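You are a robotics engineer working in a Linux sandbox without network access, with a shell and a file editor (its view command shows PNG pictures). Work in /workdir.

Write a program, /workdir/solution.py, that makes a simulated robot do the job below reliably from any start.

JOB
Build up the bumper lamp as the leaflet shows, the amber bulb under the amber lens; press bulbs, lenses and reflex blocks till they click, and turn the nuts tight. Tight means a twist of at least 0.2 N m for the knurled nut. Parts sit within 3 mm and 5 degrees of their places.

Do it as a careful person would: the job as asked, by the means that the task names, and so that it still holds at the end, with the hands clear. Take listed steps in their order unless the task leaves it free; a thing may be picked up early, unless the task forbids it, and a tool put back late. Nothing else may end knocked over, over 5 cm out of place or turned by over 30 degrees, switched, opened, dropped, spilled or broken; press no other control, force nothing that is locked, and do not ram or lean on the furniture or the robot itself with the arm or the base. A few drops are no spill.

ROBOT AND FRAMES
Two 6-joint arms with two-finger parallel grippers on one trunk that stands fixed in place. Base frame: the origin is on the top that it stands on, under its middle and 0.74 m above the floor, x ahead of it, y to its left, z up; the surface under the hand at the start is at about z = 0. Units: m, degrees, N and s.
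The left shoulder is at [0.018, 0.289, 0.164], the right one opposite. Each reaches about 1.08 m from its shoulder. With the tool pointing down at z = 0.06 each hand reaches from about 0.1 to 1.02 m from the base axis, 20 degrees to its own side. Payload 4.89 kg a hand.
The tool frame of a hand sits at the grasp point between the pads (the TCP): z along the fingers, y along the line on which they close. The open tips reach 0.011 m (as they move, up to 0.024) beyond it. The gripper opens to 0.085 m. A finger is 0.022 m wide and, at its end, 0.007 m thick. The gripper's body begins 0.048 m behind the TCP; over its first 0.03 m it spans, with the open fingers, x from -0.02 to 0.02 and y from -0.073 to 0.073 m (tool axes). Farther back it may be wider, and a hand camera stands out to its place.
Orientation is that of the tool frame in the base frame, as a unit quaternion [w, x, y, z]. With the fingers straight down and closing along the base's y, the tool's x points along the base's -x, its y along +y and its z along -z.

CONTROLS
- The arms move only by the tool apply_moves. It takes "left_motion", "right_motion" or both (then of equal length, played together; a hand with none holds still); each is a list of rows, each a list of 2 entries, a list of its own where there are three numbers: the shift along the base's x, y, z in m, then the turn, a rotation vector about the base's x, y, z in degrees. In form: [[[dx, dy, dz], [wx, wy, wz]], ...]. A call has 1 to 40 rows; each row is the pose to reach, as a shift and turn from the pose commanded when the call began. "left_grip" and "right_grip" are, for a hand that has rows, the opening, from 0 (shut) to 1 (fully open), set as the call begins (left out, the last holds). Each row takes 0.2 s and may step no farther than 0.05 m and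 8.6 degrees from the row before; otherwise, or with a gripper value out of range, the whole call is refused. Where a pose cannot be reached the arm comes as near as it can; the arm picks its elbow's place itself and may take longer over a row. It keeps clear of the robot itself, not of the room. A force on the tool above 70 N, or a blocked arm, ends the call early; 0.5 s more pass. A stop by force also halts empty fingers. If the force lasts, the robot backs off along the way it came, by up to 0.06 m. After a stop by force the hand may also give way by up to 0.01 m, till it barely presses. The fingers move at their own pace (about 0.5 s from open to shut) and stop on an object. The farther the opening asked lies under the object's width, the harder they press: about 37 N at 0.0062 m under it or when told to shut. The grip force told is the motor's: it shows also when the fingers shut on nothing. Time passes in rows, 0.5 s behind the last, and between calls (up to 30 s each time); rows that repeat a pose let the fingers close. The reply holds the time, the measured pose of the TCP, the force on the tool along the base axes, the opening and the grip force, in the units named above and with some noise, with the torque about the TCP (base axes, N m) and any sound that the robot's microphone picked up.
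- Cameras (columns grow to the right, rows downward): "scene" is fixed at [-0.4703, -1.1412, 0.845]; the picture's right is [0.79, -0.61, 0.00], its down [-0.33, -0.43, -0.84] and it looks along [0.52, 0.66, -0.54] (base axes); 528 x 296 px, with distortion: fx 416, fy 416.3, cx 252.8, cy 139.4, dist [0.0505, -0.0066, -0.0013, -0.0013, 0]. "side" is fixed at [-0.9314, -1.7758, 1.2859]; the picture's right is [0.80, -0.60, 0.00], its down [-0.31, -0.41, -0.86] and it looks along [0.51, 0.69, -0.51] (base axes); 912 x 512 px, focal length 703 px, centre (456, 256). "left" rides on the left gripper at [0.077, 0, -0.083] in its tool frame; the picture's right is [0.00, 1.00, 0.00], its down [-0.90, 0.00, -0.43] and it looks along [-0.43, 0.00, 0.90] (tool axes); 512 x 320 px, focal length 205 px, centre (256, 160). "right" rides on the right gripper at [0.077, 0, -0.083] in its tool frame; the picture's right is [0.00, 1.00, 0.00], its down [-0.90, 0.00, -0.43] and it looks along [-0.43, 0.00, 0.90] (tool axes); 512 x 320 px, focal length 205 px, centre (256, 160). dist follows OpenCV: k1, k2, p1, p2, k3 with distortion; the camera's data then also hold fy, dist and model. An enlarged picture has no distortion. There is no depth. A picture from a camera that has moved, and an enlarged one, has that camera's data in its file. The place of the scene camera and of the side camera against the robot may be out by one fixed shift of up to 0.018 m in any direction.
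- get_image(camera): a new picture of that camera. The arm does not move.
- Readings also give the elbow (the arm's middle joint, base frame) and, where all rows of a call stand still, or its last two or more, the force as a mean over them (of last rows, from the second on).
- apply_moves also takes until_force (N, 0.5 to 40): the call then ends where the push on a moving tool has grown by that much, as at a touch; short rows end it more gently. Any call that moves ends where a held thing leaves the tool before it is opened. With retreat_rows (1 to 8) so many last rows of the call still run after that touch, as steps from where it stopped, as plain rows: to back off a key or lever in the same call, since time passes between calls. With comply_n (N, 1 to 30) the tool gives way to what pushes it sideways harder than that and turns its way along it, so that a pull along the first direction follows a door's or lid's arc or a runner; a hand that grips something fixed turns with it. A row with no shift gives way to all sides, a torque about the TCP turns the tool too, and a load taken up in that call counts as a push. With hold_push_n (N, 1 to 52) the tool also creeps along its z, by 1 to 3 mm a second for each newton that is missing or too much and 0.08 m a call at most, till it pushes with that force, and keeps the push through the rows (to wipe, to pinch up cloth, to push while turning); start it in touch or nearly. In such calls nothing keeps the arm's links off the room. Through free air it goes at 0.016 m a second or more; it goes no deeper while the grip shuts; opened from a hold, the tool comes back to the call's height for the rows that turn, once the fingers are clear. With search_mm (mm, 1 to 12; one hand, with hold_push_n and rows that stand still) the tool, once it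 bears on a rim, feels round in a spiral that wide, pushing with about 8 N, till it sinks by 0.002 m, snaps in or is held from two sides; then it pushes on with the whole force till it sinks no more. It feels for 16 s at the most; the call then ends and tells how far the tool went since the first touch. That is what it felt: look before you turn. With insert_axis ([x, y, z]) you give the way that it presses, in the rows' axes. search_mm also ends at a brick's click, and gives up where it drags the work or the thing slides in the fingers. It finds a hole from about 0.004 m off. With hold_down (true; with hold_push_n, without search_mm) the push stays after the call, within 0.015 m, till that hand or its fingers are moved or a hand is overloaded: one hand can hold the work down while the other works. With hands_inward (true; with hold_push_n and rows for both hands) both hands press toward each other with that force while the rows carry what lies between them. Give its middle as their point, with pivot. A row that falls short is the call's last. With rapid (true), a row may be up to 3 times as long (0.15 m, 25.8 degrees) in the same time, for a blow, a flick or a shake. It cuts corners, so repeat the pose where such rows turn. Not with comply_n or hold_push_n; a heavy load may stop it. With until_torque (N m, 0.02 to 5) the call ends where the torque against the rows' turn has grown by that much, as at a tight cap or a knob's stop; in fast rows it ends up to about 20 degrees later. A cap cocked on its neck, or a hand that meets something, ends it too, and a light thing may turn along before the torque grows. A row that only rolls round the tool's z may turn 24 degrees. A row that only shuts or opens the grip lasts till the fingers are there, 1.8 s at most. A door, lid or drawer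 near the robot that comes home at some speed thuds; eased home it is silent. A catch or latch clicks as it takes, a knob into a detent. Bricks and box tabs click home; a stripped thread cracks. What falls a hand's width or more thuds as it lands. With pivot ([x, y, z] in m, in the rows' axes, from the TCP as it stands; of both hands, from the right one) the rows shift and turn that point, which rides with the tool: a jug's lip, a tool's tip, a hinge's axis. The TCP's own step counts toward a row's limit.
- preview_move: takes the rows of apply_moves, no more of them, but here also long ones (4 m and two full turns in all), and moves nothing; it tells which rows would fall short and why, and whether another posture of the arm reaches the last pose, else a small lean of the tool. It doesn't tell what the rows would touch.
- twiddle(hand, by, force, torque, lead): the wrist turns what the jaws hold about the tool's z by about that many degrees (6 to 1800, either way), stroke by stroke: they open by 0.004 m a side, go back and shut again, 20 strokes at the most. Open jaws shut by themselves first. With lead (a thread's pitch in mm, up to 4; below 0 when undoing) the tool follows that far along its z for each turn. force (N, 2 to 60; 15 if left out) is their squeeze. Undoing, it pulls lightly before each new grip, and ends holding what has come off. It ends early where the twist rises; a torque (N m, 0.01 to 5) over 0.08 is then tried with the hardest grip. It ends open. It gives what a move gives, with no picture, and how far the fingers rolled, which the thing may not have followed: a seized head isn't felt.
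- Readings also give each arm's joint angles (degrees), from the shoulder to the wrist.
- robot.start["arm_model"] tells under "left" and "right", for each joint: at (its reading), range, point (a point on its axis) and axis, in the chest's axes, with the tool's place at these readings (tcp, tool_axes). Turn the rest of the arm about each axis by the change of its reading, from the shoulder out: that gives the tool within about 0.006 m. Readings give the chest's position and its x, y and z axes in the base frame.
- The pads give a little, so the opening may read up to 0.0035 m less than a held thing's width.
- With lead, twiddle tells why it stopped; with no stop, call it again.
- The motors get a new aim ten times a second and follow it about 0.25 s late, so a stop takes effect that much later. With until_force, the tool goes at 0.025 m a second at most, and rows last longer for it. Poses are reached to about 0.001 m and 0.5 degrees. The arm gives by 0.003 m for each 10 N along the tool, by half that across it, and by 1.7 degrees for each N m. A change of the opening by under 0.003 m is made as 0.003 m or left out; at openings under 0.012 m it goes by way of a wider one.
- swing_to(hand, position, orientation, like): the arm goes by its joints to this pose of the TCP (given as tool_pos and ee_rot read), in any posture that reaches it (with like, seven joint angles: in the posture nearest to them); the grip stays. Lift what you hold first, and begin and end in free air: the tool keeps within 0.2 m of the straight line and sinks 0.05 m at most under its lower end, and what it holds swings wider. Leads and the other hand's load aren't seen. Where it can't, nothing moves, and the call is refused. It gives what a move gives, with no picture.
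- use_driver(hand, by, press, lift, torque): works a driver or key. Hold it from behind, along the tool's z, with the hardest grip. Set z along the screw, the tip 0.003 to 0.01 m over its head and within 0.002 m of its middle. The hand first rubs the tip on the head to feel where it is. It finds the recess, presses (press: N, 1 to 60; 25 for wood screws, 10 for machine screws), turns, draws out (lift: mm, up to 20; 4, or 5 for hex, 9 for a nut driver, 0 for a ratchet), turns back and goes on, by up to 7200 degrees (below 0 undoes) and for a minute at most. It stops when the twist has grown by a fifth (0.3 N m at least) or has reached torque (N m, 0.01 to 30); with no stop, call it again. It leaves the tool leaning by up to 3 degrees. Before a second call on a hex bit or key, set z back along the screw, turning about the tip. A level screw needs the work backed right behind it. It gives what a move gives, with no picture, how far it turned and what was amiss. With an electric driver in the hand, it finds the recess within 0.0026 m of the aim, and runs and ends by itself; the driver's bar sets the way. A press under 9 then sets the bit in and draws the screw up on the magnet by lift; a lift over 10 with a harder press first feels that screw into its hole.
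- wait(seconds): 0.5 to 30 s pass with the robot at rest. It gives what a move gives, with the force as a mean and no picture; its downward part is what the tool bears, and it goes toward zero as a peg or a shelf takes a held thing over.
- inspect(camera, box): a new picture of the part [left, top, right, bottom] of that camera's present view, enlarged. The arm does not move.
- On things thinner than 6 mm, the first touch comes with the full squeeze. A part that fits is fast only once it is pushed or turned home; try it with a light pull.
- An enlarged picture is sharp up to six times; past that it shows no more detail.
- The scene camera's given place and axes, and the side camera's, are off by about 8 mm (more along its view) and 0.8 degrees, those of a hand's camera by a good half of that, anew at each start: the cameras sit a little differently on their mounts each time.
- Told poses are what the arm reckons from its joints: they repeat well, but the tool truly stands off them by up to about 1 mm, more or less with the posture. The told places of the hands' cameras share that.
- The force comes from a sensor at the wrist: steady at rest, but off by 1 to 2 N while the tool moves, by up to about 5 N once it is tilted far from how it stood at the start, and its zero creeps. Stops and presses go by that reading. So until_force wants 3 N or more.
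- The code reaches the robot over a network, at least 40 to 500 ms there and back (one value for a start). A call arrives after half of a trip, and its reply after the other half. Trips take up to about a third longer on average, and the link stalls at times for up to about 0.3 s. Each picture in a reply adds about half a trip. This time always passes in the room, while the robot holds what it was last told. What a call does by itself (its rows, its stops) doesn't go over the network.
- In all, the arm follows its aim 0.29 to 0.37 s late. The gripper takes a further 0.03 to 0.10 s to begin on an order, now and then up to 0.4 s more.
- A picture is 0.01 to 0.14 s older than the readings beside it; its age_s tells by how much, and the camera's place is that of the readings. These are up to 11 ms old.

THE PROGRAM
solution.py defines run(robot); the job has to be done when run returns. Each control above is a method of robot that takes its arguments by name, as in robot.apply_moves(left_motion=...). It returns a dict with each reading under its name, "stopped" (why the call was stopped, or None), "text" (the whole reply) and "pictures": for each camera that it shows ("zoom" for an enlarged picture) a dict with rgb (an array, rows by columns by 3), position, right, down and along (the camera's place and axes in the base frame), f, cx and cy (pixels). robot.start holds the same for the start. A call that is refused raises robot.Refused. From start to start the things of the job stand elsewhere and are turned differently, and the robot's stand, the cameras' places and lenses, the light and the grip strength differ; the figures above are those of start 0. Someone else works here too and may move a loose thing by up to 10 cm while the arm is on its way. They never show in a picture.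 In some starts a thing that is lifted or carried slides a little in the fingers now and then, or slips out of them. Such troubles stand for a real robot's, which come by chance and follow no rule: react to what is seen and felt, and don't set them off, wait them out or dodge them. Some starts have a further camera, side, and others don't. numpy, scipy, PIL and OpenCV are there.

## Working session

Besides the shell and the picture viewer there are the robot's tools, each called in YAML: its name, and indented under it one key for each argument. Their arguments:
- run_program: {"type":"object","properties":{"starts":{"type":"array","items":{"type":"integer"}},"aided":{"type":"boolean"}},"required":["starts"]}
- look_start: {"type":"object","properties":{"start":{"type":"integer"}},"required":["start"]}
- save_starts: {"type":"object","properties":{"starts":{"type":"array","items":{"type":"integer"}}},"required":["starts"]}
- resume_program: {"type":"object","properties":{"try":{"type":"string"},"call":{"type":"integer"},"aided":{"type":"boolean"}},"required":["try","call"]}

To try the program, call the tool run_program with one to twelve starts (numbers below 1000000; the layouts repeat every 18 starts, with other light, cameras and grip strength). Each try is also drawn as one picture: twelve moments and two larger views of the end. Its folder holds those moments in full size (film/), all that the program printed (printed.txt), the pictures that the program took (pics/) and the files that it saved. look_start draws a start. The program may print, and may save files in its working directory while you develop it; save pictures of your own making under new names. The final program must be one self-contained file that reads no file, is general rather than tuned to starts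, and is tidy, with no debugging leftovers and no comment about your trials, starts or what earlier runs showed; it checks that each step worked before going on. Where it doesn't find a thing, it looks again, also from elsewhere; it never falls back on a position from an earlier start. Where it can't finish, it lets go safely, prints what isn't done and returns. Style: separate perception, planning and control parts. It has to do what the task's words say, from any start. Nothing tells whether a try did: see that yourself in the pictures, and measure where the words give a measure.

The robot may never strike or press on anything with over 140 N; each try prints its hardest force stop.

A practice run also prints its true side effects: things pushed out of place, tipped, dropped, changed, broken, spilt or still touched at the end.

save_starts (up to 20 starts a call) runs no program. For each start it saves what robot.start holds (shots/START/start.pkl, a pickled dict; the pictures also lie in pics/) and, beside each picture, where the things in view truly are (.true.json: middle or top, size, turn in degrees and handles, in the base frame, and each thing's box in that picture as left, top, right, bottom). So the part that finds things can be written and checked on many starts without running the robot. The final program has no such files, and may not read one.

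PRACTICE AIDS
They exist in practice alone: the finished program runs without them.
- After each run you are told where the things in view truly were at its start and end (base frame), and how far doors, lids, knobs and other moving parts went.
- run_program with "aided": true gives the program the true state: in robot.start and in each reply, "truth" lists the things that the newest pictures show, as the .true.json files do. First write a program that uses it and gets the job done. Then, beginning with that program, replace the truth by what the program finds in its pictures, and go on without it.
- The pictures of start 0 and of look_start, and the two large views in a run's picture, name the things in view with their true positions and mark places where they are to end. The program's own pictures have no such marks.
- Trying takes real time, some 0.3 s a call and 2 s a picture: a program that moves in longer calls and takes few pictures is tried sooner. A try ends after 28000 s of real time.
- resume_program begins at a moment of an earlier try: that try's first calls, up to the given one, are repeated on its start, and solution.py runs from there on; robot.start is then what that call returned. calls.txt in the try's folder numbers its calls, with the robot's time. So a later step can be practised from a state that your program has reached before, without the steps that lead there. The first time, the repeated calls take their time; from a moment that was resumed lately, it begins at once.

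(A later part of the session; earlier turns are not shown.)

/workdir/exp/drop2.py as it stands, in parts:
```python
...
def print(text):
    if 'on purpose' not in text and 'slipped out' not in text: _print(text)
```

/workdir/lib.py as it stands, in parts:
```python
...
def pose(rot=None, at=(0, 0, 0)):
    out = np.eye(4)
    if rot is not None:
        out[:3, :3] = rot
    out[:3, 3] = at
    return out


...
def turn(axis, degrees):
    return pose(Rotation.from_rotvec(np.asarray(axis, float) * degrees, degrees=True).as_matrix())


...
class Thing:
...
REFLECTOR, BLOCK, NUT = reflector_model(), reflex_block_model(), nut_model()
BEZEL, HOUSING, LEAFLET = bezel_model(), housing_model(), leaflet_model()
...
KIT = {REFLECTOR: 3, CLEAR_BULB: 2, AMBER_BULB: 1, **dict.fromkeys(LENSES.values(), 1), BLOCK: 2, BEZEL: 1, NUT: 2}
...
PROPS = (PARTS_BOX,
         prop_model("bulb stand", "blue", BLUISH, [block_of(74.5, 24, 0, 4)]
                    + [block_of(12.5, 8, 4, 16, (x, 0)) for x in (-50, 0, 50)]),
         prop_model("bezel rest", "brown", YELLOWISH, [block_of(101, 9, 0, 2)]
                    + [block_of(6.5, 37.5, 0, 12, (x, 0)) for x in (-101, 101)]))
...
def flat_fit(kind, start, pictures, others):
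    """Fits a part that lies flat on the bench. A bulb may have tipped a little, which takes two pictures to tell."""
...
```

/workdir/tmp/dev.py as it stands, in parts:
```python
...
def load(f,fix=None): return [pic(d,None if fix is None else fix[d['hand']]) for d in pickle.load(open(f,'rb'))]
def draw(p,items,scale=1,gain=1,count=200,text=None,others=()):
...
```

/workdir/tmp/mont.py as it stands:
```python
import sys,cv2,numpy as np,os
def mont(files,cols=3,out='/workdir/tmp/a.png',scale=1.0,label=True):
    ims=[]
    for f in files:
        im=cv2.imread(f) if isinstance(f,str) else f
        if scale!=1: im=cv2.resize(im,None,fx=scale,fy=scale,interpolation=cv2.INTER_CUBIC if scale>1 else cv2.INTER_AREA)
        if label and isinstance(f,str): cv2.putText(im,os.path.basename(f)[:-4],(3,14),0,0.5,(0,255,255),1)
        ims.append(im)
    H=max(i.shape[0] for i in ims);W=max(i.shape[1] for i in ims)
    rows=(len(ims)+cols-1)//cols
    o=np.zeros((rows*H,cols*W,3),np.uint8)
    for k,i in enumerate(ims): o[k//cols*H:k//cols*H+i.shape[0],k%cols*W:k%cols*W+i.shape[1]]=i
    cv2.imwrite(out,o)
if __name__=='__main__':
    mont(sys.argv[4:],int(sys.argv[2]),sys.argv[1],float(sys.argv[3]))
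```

```bash
cd /workdir && sed -n 360,400p runs/038_start607/log.txt | cut -c1-260; cat > tmp/t54.py <<'E'
from dev import *
ps=load('/workdir/runs/038_start607/kept.pkl')
sel=[p for p in ps if 594<=p.extra['call']<=620]
for p in sel: print(p.name,p.extra['call'])
ims=[]
K={k.name:k for k in list(KIT)}
for p in sel[:6]:
    it=[(BLOCK.shape,p.extra['at'])] if 'at' in p.extra else []
    ims.append(draw(p,it,text=p.name+str(p.extra['call'])))
mont(ims,3)
E
cd tmp && python3 t54.py
```

```text
1752 #584 refit reflex block 0.7249 1 [0.5 -4.4 0.2 0.0 -0.0 -2.5]
1761 #584 leg reflex block (left False 12.49 0.006 [-15.7 0.0 15.7 0.0 135.0 0.0] [200.0 180.0 13.0 0.0 0.0 180.0])
1764 #586 refit reflex block 0.7102 1 [-0.0 -0.1 -0.0 -0.0 0.0 -0.0]
1766 #588 down False [0.3 -0.1 0.1 -0.1 0.0 0.0]
1767 #589 shut 0.0429 0.0432
1773 #590 leg reflex block (left False 10.42 0.006 [-15.7 0.0 15.7 0.0 135.0 0.0] [200.0 180.0 13.0 0.0 0.0 180.0])
1779 #591 DROP reflex block 22 35 [282.8 166.0 71.2 -9.1 48.2 -92.0]
1780 #592 TROUBLE let go on purpose
1782 #594 TROUBLE the reflex block slipped out of the fingers
1786 #597 spot [0.192 0.14 0.012] (reflex block 0.7882 1 [193.9 140.0 13.3 0.5 -0.2 125.5])
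1786 #597 cross 1 (reflex block 0.7882 1 [193.9 140.0 13.3 0.5 -0.2 125.5])
1786 #597 ADD reflex block [193.9 140.0 13.3 0.5 -0.2 125.5] [0.007509 0.0004343 1] (red reflex block [0.9394 1.015 2.271] -55 90)
1788 #599 refit reflex block 0.6643 1 [-1.5 -1.0 -0.4 -0.3 -0.3 -0.0]
1788 #599 ripple reflex block 1 -0.0004308
1819 #599 leg reflex block (left False 23.18 0.006 [0.0 -17.1 -17.1 -35.2 35.2 84.9] [120.0 140.0 21.6 -69.3 69.3 -69.3])
1826 #601 refit reflex block 0.483 1 [-1.3 1.9 0.1 -0.0 0.0 0.2]
1828 #603 down False [-0.4 -0.2 -0.4 -0.1 -0.2 0.3]
1828 #604 shut 0.0258 0.022
1830 #606 TROUBLE the reflex block was not gripped as planned
1835 #609 spot [0.188 0.144 0.012] (reflex block 0.7793 1 [191.9 140.2 12.8 -0.5 0.3 125.5])
1835 #609 cross 1 (reflex block 0.7793 1 [191.9 140.2 12.8 -0.5 0.3 125.5])
1835 #609 ADD reflex block [191.9 140.2 12.8 -0.5 0.3 125.5] [-0.00793 5.319e-05 1] (red reflex block [0.9109 -0.7969 1.753] -54 90)
1837 #611 refit reflex block 0.6565 1 [-1.1 0.4 0.3 0.4 0.3 0.2]
1837 #611 ripple reflex block 1 -2.151e-05
1868 #611 leg reflex block (left False 23.17 0.006 [0.0 -17.1 -17.1 -35.2 35.2 84.9] [120.0 140.0 21.6 -69.3 69.3 -69.3])
1876 #613 refit reflex block 0.4827 1 [-1.2 2.2 -0.1 -0.1 -0.0 0.2]
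1878 #615 down False [0.0 -0.1 -0.1 0.3 -0.0 0.2]
1879 #616 shut 0.0258 0.022
1880 #618 TROUBLE the reflex block was not gripped as planned
1885 #621 spot [0.188 0.144 0.012] (reflex block 0.7746 1 [190.3 142.0 12.8 -0.5 0.3 125.8])
1885 #621 cross 1 (reflex block 0.7746 1 [190.3 142.0 12.8 -0.5 0.3 125.8])
1885 #621 ADD reflex block [190.3 142.0 12.8 -0.5 0.3 125.8] [-0.007835 -8.431e-06 1] (red reflex block [1.268 -1.025 1.754] -54 90)
1887 #623 refit reflex block 0.6597 1 [-1.4 0.3 0.3 0.4 0.3 0.3]
1887 #623 ripple reflex block 1 -9.816e-05
1924 #623 leg reflex block (left False 23.17 0.006 [0.0 -17.1 -17.1 -35.2 35.2 84.9] [120.0 140.0 21.6 -69.3 69.3 -69.3])
1932 #625 refit reflex block 0.4794 1 [-0.9 2.1 -0.1 -0.0 -0.0 0.2]
1934 #627 down False [-0.1 -0.2 -0.2 0.1 0.1 -0.1]
1934 #628 shut 0.0258 0.022
1936 #630 TROUBLE the reflex block was not gripped as planned
1940 #633 spot [0.184 0.148 0.012] (reflex block 0.7748 1 [188.6 143.7 12.7 -0.5 0.2 125.6])
1940 #633 cross 1 (reflex block 0.7748 1 [188.6 143.7 12.7 -0.5 0.2 125.6])
spot 597
refit 599
end 599
refit 601
spot 609
refit 611
end 611
refit 613
```

View /workdir/tmp/a.png

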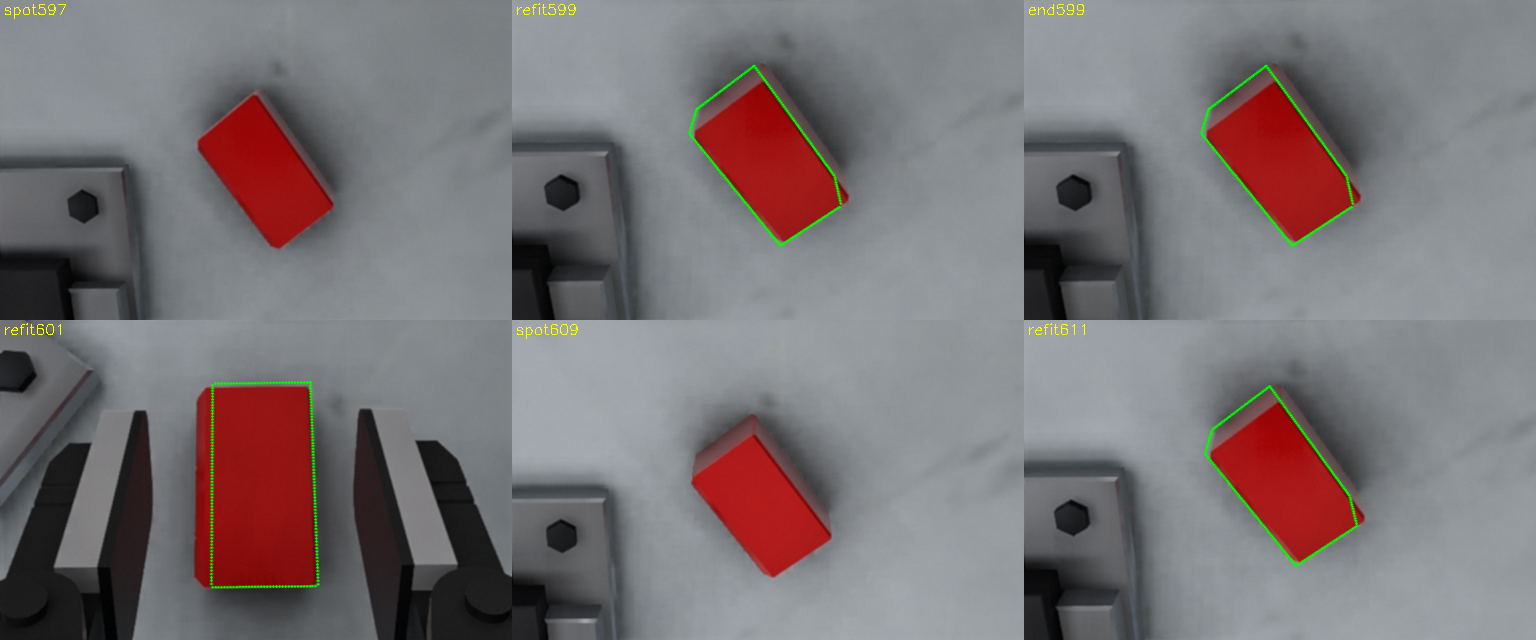

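```bash
cd /workdir && cat > tmp/t54.py <<'E'
from dev import *
K={k.name:k for k in list(KIT)+[BEZEL,HOUSING,LEAFLET]+list(PROPS)}
ps=load('/workdir/runs/038_start607/kept.pkl')
sel=[p for p in ps if 594<=p.extra['call']<=640 and p.name in('spot','refit')]
at=[p for p in sel if p.name=='refit'][0].extra['at']
for p in sel:
    known=[Thing(K[n],a) for n,a in p.extra['known']]
    if p.name=='refit': at=p.extra['at']
    a=flat_fit(BLOCK,at,[p],known); b=flat_fit(BLOCK,a.pose@turn(Y,90),[p],known); c=flat_fit(BLOCK,a.pose@turn(Y,-90),[p],known)
    print(p.name,p.extra['call'],'%.2f %.2f %.2f'%(a.merit,b.merit,c.merit))
E
cd tmp && python3 t54.py; sed -n 1,155p ../src/25_edges.py
```

```text
spot 597 0.79 0.61 0.54
refit 599 0.66 0.66 0.74
refit 601 0.48 0.97 0.89
spot 609 0.77 0.83 0.74
refit 611 0.66 0.66 0.73
refit 613 0.48 0.96 0.90
spot 621 0.77 0.82 0.73
refit 623 0.66 0.67 0.73
refit 625 0.48 0.97 0.89
spot 633 0.77 0.84 0.72
refit 635 0.65 0.66 0.73
refit 637 0.63 0.97 0.89


# ======================================================================================
# Perception: fitting a model's edges to pictures
# ======================================================================================

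SWELL = 0.1 * MM  # by about so much do glare and shade make a thing look larger or smaller


def edge_points(shape, at, picture, count):
    """Evenly spread points on the edges that face the camera: (points, image normals pointing in, tones)."""
    start, end, first, second, inward, tone = shape.edges.transpose(1, 0, 2)
    eye = carry(inverse(at), picture.eye)
    fronts = [np.sum((eye - start) * normal, axis=1) > 0 for normal in (first, second)]
    shown = np.nonzero((fronts[0] != fronts[1]) | (shape.creases & fronts[0]))[0]
    if len(shown) == 0:
        return np.zeros((0, 3)), np.zeros((0, 2)), np.zeros((0, 3))
    spans = picture.project(carry(at, end[shown])) - picture.project(carry(at, start[shown]))
    lengths = np.linalg.norm(spans, axis=1)
    total = np.cumsum(lengths)
    marks = (np.arange(count) + 0.5) / count * total[-1]
    index = np.searchsorted(total, marks)
    edge, t = shown[index], 1 - (total[index] - marks) / lengths[index]
    local = start[edge] + t[:, None] * (end - start)[edge]
    points = carry(at, local)
    normals = unit(spans[index]) @ [[0, 1], [-1, 0]]
    inside = picture.project(carry(at, local + 1e-4 * inward[edge])) - picture.project(points)
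    normals *= np.where(np.sum(inside * normals, axis=1) < 0, -1, 1)[:, None]
    visible = ~behind_solids(local, eye, shape.solids, 0.00015)
    return points[visible], normals[visible], tone[edge][visible]


def hue_apart(slopes, colours, brightness):
    """Colour slopes (..., 3) in which mere shading, even of a coloured face, comes out grey."""
    shading = slopes.mean(axis=-1, keepdims=True)
    return shading + (slopes * colours.mean(axis=-1, keepdims=True) - colours * shading) / (1.5 * brightness + 20)


def contrast(slopes, tones):
    """How strongly colour slopes (..., 3) speak for edges of those tones."""
    return np.where(np.any(tones != 0, axis=-1), np.sum(slopes * tones, axis=-1),
                    0.7 * np.sqrt(np.mean(slopes ** 2, axis=-1)))


def look_up(image, pixels, border=cv2.BORDER_CONSTANT):
    flat = pixels.reshape(len(pixels), -1, 2).astype(np.float32)
    found = cv2.remap(image, flat, None, cv2.INTER_LINEAR, borderMode=border)
    return found.reshape(pixels.shape[:-1] + image.shape[2:])


def edge_offsets(picture, pixels, normals, tones, reach):
    """How far along each normal the picture's edge lies (pixels), and how clear it is (0 to 1)."""
    steps = np.arange(-int(reach) - 3, int(reach) + 4)
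    across = normals @ [[0, 1], [-1, 0]]
    grid = (pixels[:, None, None] + steps[:, None, None] * normals[:, None, None]
            + np.array([-2, 0, 2])[:, None] * across[:, None, None])
    profile = look_up(picture.smooth, grid, cv2.BORDER_REPLICATE).mean(axis=2)
    brightness = profile.mean(axis=(1, 2), keepdims=True)
    slopes = hue_apart((profile[:, 2:] - profile[:, :-2]) / 2, profile[:, 1:-1], brightness)
    strength = contrast(slopes, tones[:, None])
    before, middle, after = strength[:, :-2], strength[:, 1:-1], strength[:, 2:]
    peaks = np.where((middle >= before) & (middle > after), np.clip(middle, 0, None), 0)
    best = np.argmax(peaks ** 0.7 * np.exp(-(steps[2:-2] / (reach + 1)) ** 2), axis=1)
    rows = np.arange(len(pixels))
    b, m, a = before[rows, best], middle[rows, best], after[rows, best]
    fine = np.clip(0.5 * (a - b) / np.maximum(2 * m - a - b, 1e-6), -0.5, 0.5)
    peak = peaks[rows, best]
    return steps[2:-2][best] + fine, peak ** 2 / (peak ** 2 + 2.0 ** 2)


@dataclass
class Fit:
    """A fitted pose, the share of its edges in view that the pictures bear out, the share in view, and its spread."""
    pose: np.ndarray
    score: float = 0.0
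    seen: float = 0.0
    spread: np.ndarray = field(default_factory=lambda: np.eye(6))

    @property
    def merit(self):
        return self.score * np.sqrt(self.seen)


def fit_edges(shape, start, pictures, freedom, reach=3 * MM, others=(), frame=np.eye(3), looseness=0.4 * MM):
    """Moves a model from its start until its edges lie on the pictures' edges.

    freedom tells how far the pose may be off: three shifts and three turns along the frame's axes.
    Where there are several pictures, each may be off on its own by about the looseness.
    """
    axes = np.kron(np.eye(2), frame)
    size, count = 7 + 2 * len(pictures), 240
    prior = np.eye(size) / (looseness if len(pictures) > 1 else 1e-6) ** 2
    prior[:6, :6], prior[-1, -1] = axes @ np.diag(1 / np.square(freedom)) @ axes.T, 1 / SWELL ** 2
    at, slips, shrink, fit = start, np.zeros((len(pictures), 2)), 0.0, Fit(start)
    for span in np.r_[np.geomspace(reach, 0.5 * MM, 7), 0.4 * MM, 0.4 * MM]:
        rows, misses, weights, scales, in_view = [], [], [], [], 0.0
        for k, picture in enumerate(pictures):
            points, normals, tones = edge_points(shape, at, picture, count)
            seen = picture.shows(points, others)
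            if not seen.any():
                continue
            points, normals, tones, in_view = points[seen], normals[seen], tones[seen], in_view + seen.mean()
            scale, pixels = picture.scale(points)[:, None], picture.project(points)
            typical = float(np.median(scale))
            offsets, clear = edge_offsets(picture, pixels + (slips[k] + shrink * normals) * typical, normals, tones,
                                          max(2.0, span * typical))
            lean = -np.sum(normals * (pixels - picture.centre), axis=1) / picture.f
            pull = np.c_[normals, lean] @ picture.pose[:3, :3].T * scale
            row = np.zeros((len(points), size))
            row[:, :6] = np.c_[pull, np.radians(np.cross(points - at[:3, 3], pull))]
            row[:, 6 + 2 * k:8 + 2 * k], row[:, -1] = normals * typical, typical
            rows.append(row), misses.append(offsets), weights.append(clear)
            scales.append(np.full(len(points), typical))
        if sum(map(len, rows)) < 12:
            return Fit(start)
        rows, misses, weights, scales = map(np.concatenate, (rows, misses, weights, scales))
        moved, change = np.r_[step_between(start, at), slips.ravel(), shrink], np.zeros(size)
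        for narrowing in (1, 0.6, 0.4, 0.4):
            width = np.maximum(0.7, narrowing * span * scales)
            trust = weights / (1 + ((misses - rows @ change) / width) ** 2) ** 2 / (4 * width ** 2)
            normal = rows.T @ (rows * trust[:, None]) + prior
            change = np.linalg.solve(normal, rows.T @ (trust * misses) - prior @ moved)
        at, slips, shrink = nudge(at, change[:6]), slips + change[6:-1].reshape(-1, 2), shrink + change[-1]
        close = np.abs(misses - rows @ change) < np.maximum(1.0, 0.3 * MM * scales)
        fit = Fit(at, float(np.mean(weights * close)), in_view / len(pictures), np.linalg.inv(normal)[:6, :6])
    return fit


def scan_edges(shape, poses, shifts, pictures, masks, best=1, count=90):
    """Tries every pose at every shift and returns those with the best colour slopes under their edges.

    The shifts begin with the nearest ones. They are either the same for all poses or given for each.
    """
    shifts = np.broadcast_to(shifts, (len(poses),) + shifts.shape[-2:])
    stride = np.median(np.linalg.norm(shifts[:, 1] - shifts[:, 0], axis=1))
    scores, counts = np.zeros((2,) + shifts.shape[:2])
    for picture, mask in zip(pictures, masks):
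        scale = picture.f / np.linalg.norm(poses[0][:3, 3] - picture.eye)
        blur = max(0.8, 0.6 * stride * scale)
        image = cv2.GaussianBlur(picture.smooth, (0, 0), blur)
        brightness = image.mean(axis=2, keepdims=True)
        slopes = [hue_apart(slope, image, brightness) for slope in np.gradient(image, axis=(1, 0))]
        slopes, mask = np.concatenate(slopes, axis=2) * blur, mask.astype(np.float32)
        for k, at in enumerate(poses):
            points, normals, tones = edge_points(shape, at, picture, count)
            if len(points) == 0:
                continue
            pixels = picture.project(points[:, None] + shifts[k])
            found, weights = look_up(slopes, pixels), look_up(mask, pixels)
            across = found[..., :3] * normals[:, None, :1] + found[..., 3:] * normals[:, None, 1:]
            strength = contrast(across, tones[:, None])
            scores[k] += np.sum(weights * strength / (np.abs(strength) + 6), axis=0)
            counts[k] += weights.sum(axis=0)
    scores /= counts + 0.3 * count * np.sqrt(len(pictures))
    return [shift(shifts[k, np.argmax(scores[k])]) @ poses[k] for k in np.argsort(-scores.max(axis=1))[:best]]
```

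```bash
cd /workdir && grep -n "" runs/038_start610/log.txt | grep -A40 "DROP reflex" | tail -70 | cut -c1-230; echo; cat runs/038_start610/printed.txt | tail
```

```text
337:1739 #544 spot [0.244 -0.072 0.04238] None
338:1739 #544 cross 1 None
339:1742 #546 spot [0.244 -0.072 0.04238] None
340:1742 #546 cross 2 None
341:1747 #549 spot [0.244 -0.072 0.04238] None
342:1747 #549 cross 3 None
343:1848 #549 fallen (reflex block 0.6508 0.8097 [237.1 -58.4 41.1 8.9 8.8 91.1])
344:1848 #549 ADD reflex block [237.1 -58.4 41.1 8.9 8.8 91.1] [0.004485 0.1949 0.9808] (red reflex block [-0.9316 0.5522 0.1347] 91 12)
345:1862 #551 refit reflex block 0.4904 1 [0.7 0.6 -1.5 1.0 4.3 2.3]
346:1862 #551 ripple reflex block 1 0.09947
347:1862 #551 leg reflex block (right True 10.71 0.006 [-5.0 0.0 23.2 180.0 0.0 0.0] [251.0 -59.2 37.1 0.1 0.1 90.3])
348:1866 #553 refit reflex block 0.8083 0.6042 [-0.9 -1.4 0.9 -2.2 -3.1 -2.1]
349:1868 #555 down False [0.3 0.2 -0.6 0.0 0.2 -0.1]
350:1869 #556 shut 0.0429 0.0432
351:1870 #557 leg reflex block (right True 0.7725 0.006 [-5.0 0.0 23.2 180.0 0.0 0.0] [251.0 -59.2 37.1 0.1 0.1 90.3])
352:1874 #559 in hand 0.9589 0.7667 [0.2 -0.4 -2.3 -0.1 -0.0 0.1]
353:1880 #563 pushed [-0.2 -0.1 2.2 -0.0 0.0 0.2] [-0.8 0.1 1.3]
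354:1883 #567 seated 0.8719 0.475 [-0.1 -0.3 1.0 -0.7 -0.5 0.2]
355:1886 #569 touch [0.6 0.5 1.1 -0.1 0.0 -0.0]
356:1888 #570 press 25 [0.1 0.3 -0.1 0.2 -0.0 -0.0] 0
357:1889 #571 STATE None
358:1889 #571 ===== reflex block 109
359:1892 #573 refit reflex block 0.7717 1 [-1.1 -0.0 0.1 0.0 0.1 0.0]
360:1892 #573 ripple reflex block 1 0.1162
361:1892 #573 leg reflex block (left True 1.259 0.006 [5.0 0.0 23.2 180.0 0.0 0.0] [250.1 158.8 37.1 0.1 0.1 90.3])
362:1905 #577 refit reflex block 0.6886 1 [1.2 -0.1 0.2 0.0 0.1 0.0]
363:1906 #579 down False [0.6 0.2 -0.1 -0.1 0.1 0.1]
364:1907 #580 shut 0.0429 0.0432
365:1908 #581 leg reflex block (left True 0.6809 0.006 [5.0 0.0 23.2 180.0 0.0 0.0] [250.1 158.8 37.1 0.1 0.1 90.3])
366:1910 #582 DROP reflex block 7 10 [250.7 38.4 127.4 0.1 0.1 82.6]
367:1911 #583 TROUBLE let go on purpose
368:1912 #585 TROUBLE the reflex block slipped out of the fingers
369:1929 #592 changes ([0.156 -0.192 0.012] [0.328 0.312 0.01655] [0.256 0.16 0.04238])
370:1930 #593 spot [0.156 -0.192 0.012] None
371:1930 #593 cross 1 None
372:1932 #595 spot [0.156 -0.192 0.012] None
373:1933 #595 cross 2 None
374:1936 #597 spot [0.156 -0.192 0.012] None
375:1936 #597 cross 3 None
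376:2057 #597 fallen None
377:2072 #599 spot [0.328 0.312 0.01655] None
378:2072 #599 cross 1 None
379:2074 #601 spot [0.328 0.312 0.01655] None
380:2074 #601 cross 2 None
381:2079 #604 spot [0.328 0.312 0.01655] None
382:2079 #604 cross 3 None
383:2204 #604 fallen (reflex block 0 1 [317.5 294.2 15.2 13.2 -12.9 89.1])
384:2218 #606 spot [0.256 0.16 0.04238] None
385:2218 #606 cross 1 None
386:2221 #608 spot [0.256 0.16 0.04238] None
387:2221 #608 cross 2 None
388:2226 #611 spot [0.256 0.16 0.04238] None
389:2226 #611 cross 3 None
390:2307 #611 fallen (reflex block 0 0.1903 [260.4 131.1 50.3 -3.9 -129.7 -123.9])
391:2309 #611 fallen None
392:2344 #626 changes ([0.156 -0.192 0.012] [0.332 0.316 0.01655] [0.256 0.16 0.04238] [0.376 0.152 0.03665])
393:2373 #649 spot [0.62 -0.336 0.012] None
394:2376 #651 spot [0.332 -0.092 0.012] None
395:2378 #653 spot [0.308 -0.008 0.012] None
396:2380 #655 spot [0.332 -0.052 0.012] None
397:2383 #657 spot [0.064 -0.324 0.012] None
398:2386 #659 spot [0.368 8.882e-16 0.012] None
399:2389 #661 spot [0.148 0.396 0.012] None
400:2425 #682 spot [0.336 -0.092 0.012] None
401:2427 #684 spot [0.308 -0.012 0.012] None
402:2429 #686 spot [0.332 -0.052 0.012] None
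403:2432 #688 spot [0.096 -0.336 0.012] None
404:2435 #690 spot [0.368 0.004 0.012] None
405:2438 #692 spot [0.148 0.4 0.012] None
406:2471 #716 spot [0.62 -0.336 0.012] None

Stopped: the reflex block could not be found. Not fitted: reflex block, bezel, nut, nut.
```

```bash
cd /workdir && grep -n "" runs/038_start612/log.txt | grep -A25 "DROP bezel" | cut -c1-230; cat runs/038_start612/printed.txt | tail -4; echo ------; grep -n "#7[12][0-9] " runs/038_start611/log.txt | cut -c1-230; grep -A1 "^#72[3-7] " runs/038_start611/replies.txt | cut -c1-700
```

```text
386:1725 #613 DROP bezel 0 7 [400.5 -133.1 63.9 7.6 10.3 93.3]
387:1726 #614 TROUBLE let go on purpose
388:1728 #616 TROUBLE the bezel slipped out of the fingers
389:1950 #623 fallen bezel (0.4261 1 [414.7 -124.5 59.8 29.9 41.9 82.9])
390:2209 #652 fallen bezel (0.3674 0.9957 [407.0 -148.9 40.1 -25.9 -29.9 91.4])
391:2209 #652 ADD bezel [414.7 -124.5 59.8 29.9 41.9 82.9] [-0.1314 0.716 0.6856] (lamp bezel [-11.34 6.464 30.77] 95 90)
392:2209 #652 leg bezel None
393:2209 #652 TROUBLE the bezel lies where no grasp was found for it
394:2378 #659 fallen bezel (0.421 1 [415.6 -118.3 58.0 32.6 45.2 81.9])
395:2604 #688 fallen bezel (0.417 0.8936 [516.1 -100.5 29.2 -41.1 -45.4 84.3])
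396:2604 #688 ADD bezel [415.6 -118.3 58.0 32.6 45.2 81.9] [-0.136 0.7614 0.6338] (lamp bezel [-10.4 12.66 29.03] 95 90)
397:2604 #688 leg bezel None
398:2604 #688 TROUBLE the bezel lies where no grasp was found for it
399:2769 #695 fallen bezel (0.4268 1 [416.0 -116.9 56.6 32.7 45.2 81.8])
400:2924 #724 fallen bezel (0.4208 0.7235 [516.0 -94.1 27.3 -42.3 -44.6 84.9])
401:2924 #724 ADD bezel [416.0 -116.9 56.6 32.7 45.2 81.8] [-0.1353 0.7627 0.6325] (lamp bezel [-9.965 14.1 27.61] 95 90)
402:2924 #724 leg bezel None
403:2924 #724 TROUBLE the bezel lies where no grasp was found for it
404:3018 #731 fallen bezel (0.4191 0.983 [416.5 -130.6 59.4 32.8 45.3 81.7])
405:3151 #760 fallen bezel (0.4021 0.9344 [516.0 -98.3 30.4 -40.9 -44.6 84.6])
406:3151 #760 ADD bezel [416.5 -130.6 59.4 32.8 45.3 81.7] [-0.1362 0.7641 0.6306] (lamp bezel [-9.5 0.4175 30.44] 95 90)
407:3151 #760 leg bezel None
408:3151 #760 TROUBLE the bezel lies where no grasp was found for it
409:3257 #767 fallen bezel (0.44 1 [416.0 -121.1 56.7 32.8 44.8 82.0])
410:3368 #796 fallen bezel (0.3254 1 [443.6 -129.5 34.3 37.5 38.8 88.9])
411:3368 #796 ADD bezel [416.0 -121.1 56.7 32.8 44.8 82.0] [-0.1305 0.7603 0.6363] (lamp bezel [-10.04 9.886 27.69] 95 90)
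While fitting the bezel: the bezel lies where no grasp was found for it.
While fitting the bezel: the bezel lies where no grasp was found for it.
While fitting the bezel: the bezel lies where no grasp was found for it.
Stopped: the bezel could not be fitted. Not fitted: bezel, nut, nut.
------
435:2107 #710 set down [0.4 0.4 0.6 -0.2 0.3 -0.3]
436:2119 #712 leg reflex block (right False 12.67 0.006 [-15.7 0.0 15.7 0.0 135.0 0.0] [100.0 -140.0 13.0 0.0 0.0 0.0])
437:2124 #715 refit reflex block 0.8204 1 [1.2 0.4 0.2 -0.0 0.1 -0.3]
438:2126 #717 down False [-0.0 -0.6 0.1 0.0 -0.0 -0.2]
439:2127 #718 shut 0.0429 0.0432
440:2133 #719 leg reflex block (right False 10.41 0.006 [-15.7 0.0 15.7 0.0 135.0 0.0] [100.0 -140.0 13.0 0.0 0.0 0.0])
441:2146 #722 in hand 0.715 0.6875 [-7.1 -0.1 6.2 -0.0 18.3 -0.1]
442:2149 #724 set down [-1.5 -0.5 13.2 -0.1 1.6 0.4]
443:2151 #726 TROUBLE the right arm was stopped in row 1 (right hand): the force on the tool passed its limit at 70 N (the readings are from after the stop); the commanded pose is now the measured one
444:2167 #726 leg reflex block None
445:2174 #729 leg reflex block (left True 1.309 0.006 [5.0 0.0 23.2 0.0 180.0 0.0] [251.0 9.5 37.6 0.1 0.0 89.8])
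#723 apply_moves {'right_motion': 3}
   time_s: 1897.3 | left_tool_pos: [-0.2317, 0.7431, 0.2867] | left_ee_rot: [0.001, 0.966, -0.259, 0.0] | left_force: [0.1, 0.3, 0.0] | left_ft_torque: [-0.04, 0.0, 0.0] | left_opening: 0.0853 | left_finger_force: 0.1 | left_joint angles: [-149.9, -10.1, 0.0, 107.9, 97.9, 90.1, 0.0] | left_elbow: [0.128, 0.3891, 0.5828] | right_tool_pos: [0.0758, -0.1401, 0.0659] | right_ee_rot: [0.523, 0.005, 0.853, -0.001] | right_force: [1.7, 3.7, 0.7] | right_ft_torque: [-0.31, 0.26, -0.41] | right_opening: 0.0429 | right_finger_force: 22.1 | right_joint angles: [102.5, 11.3, 0.0, 147.2, 134.7, 150.3, 117.1] | right_elbow: [0.035, -0.3398, 0.5809] | right joints allow a turn about the tool's z of: [50.0,
#724 apply_moves {'right_motion': 7, 'until_force': 4}
   time_s: 1899.4 | left_tool_pos: [-0.2318, 0.7428, 0.2874] | left_ee_rot: [0.001, 0.966, -0.259, -0.001] | left_force: [-0.6, -0.5, 1.4] | left_ft_torque: [0.05, -0.06, -0.03] | left_opening: 0.0853 | left_finger_force: 0.1 | left_joint angles: [-150.0, -10.1, 0.0, 107.9, 97.9, 90.1, 0.0] | left_elbow: [0.1279, 0.3889, 0.582] | right_tool_pos: [0.074, -0.1404, 0.0383] | right_ee_rot: [0.513, -0.003, 0.859, 0.001] | right_force: [2.7, 3.5, -1.0] | right_ft_torque: [-0.31, 0.1, -0.43] | right_opening: 0.0429 | right_finger_force: 22.4 | right_joint angles: [102.5, 17.2, 0.0, 148.6, 144.5, 149.4, 114.3] | right_elbow: [0.0259, -0.299, 0.5699] | right joints allow a turn about the tool's z of:
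#725 apply_moves {'right_motion': 2}
   time_s: 1900.1 | left_tool_pos: [-0.2315, 0.7431, 0.2863] | left_ee_rot: [0.001, 0.966, -0.259, 0.0] | left_force: [-0.3, 0.5, -0.7] | left_ft_torque: [-0.07, -0.05, -0.02] | left_opening: 0.0853 | left_finger_force: 0.1 | left_joint angles: [-150.0, -10.0, 0.0, 107.9, 97.9, 90.1, 0.0] | left_elbow: [0.1279, 0.3891, 0.5831] | right_tool_pos: [0.0742, -0.14, 0.0377] | right_ee_rot: [0.514, -0.009, 0.858, -0.001] | right_force: [1.1, 4.0, -0.1] | right_ft_torque: [-0.35, 0.14, -0.45] | right_opening: 0.0429 | right_finger_force: 22.2 | right_joint angles: [102.5, 17.6, 0.0, 148.7, 145.2, 149.5, 113.4] | right_elbow: [0.0251, -0.296, 0.5691] | right joints allow a turn about the tool's z of:
#726 apply_moves {'right_motion': 1}
   time_s: 1901.6 | left_tool_pos: [-0.2315, 0.7433, 0.286] | left_ee_rot: [0.001, 0.966, -0.26, 0.0] | left_force: [-0.6, 0.8, -1.5] | left_ft_torque: [-0.04, -0.07, -0.01] | left_opening: 0.0853 | left_finger_force: 0.1 | left_joint angles: [-150.0, -10.1, 0.0, 107.9, 97.9, 90.1, 0.0] | left_elbow: [0.1279, 0.3891, 0.5831] | right_tool_pos: [0.0739, -0.1395, 0.0389] | right_ee_rot: [0.513, -0.006, 0.858, -0.003] | right_force: [0.5, 4.1, -1.2] | right_ft_torque: [-0.37, 0.14, -0.46] | right_opening: 0.0429 | right_finger_force: 22.2 | right_joint angles: [102.4, 17.2, 0.0, 148.4, 144.0, 149.3, 114.0] | right_elbow: [0.026, -0.299, 0.57] | right joints allow a turn about the tool's z of: [6
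#727 apply_moves {'right_motion': 9, 'until_force': 4}
   time_s: 1908.4 | left_tool_pos: [-0.2313, 0.7428, 0.2867] | left_ee_rot: [0.0, 0.966, -0.259, 0.001] | left_force: [0.2, -1.5, 0.3] | left_ft_torque: [0.12, 0.01, -0.01] | left_opening: 0.0853 | left_finger_force: 0.0 | left_joint angles: [-149.9, -10.0, 0.0, 108.0, 97.9, 90.1, 0.0] | left_elbow: [0.1268, 0.389, 0.583] | right_tool_pos: [0.0715, -0.1395, 0.039] | right_ee_rot: [0.499, -0.008, 0.866, 0.006] | right_force: [1.6, 5.6, 2.9] | right_ft_torque: [-0.41, 0.32, -0.6] | right_opening: 0.0429 | right_finger_force: 22.4 | right_joint angles: [102.4, 16.3, 0.0, 149.2, 146.9, 148.0, 111.7] | right_elbow: [0.0281, -0.305, 0.572] | right joints allow a turn about the tool's z of: [60.0, 
```

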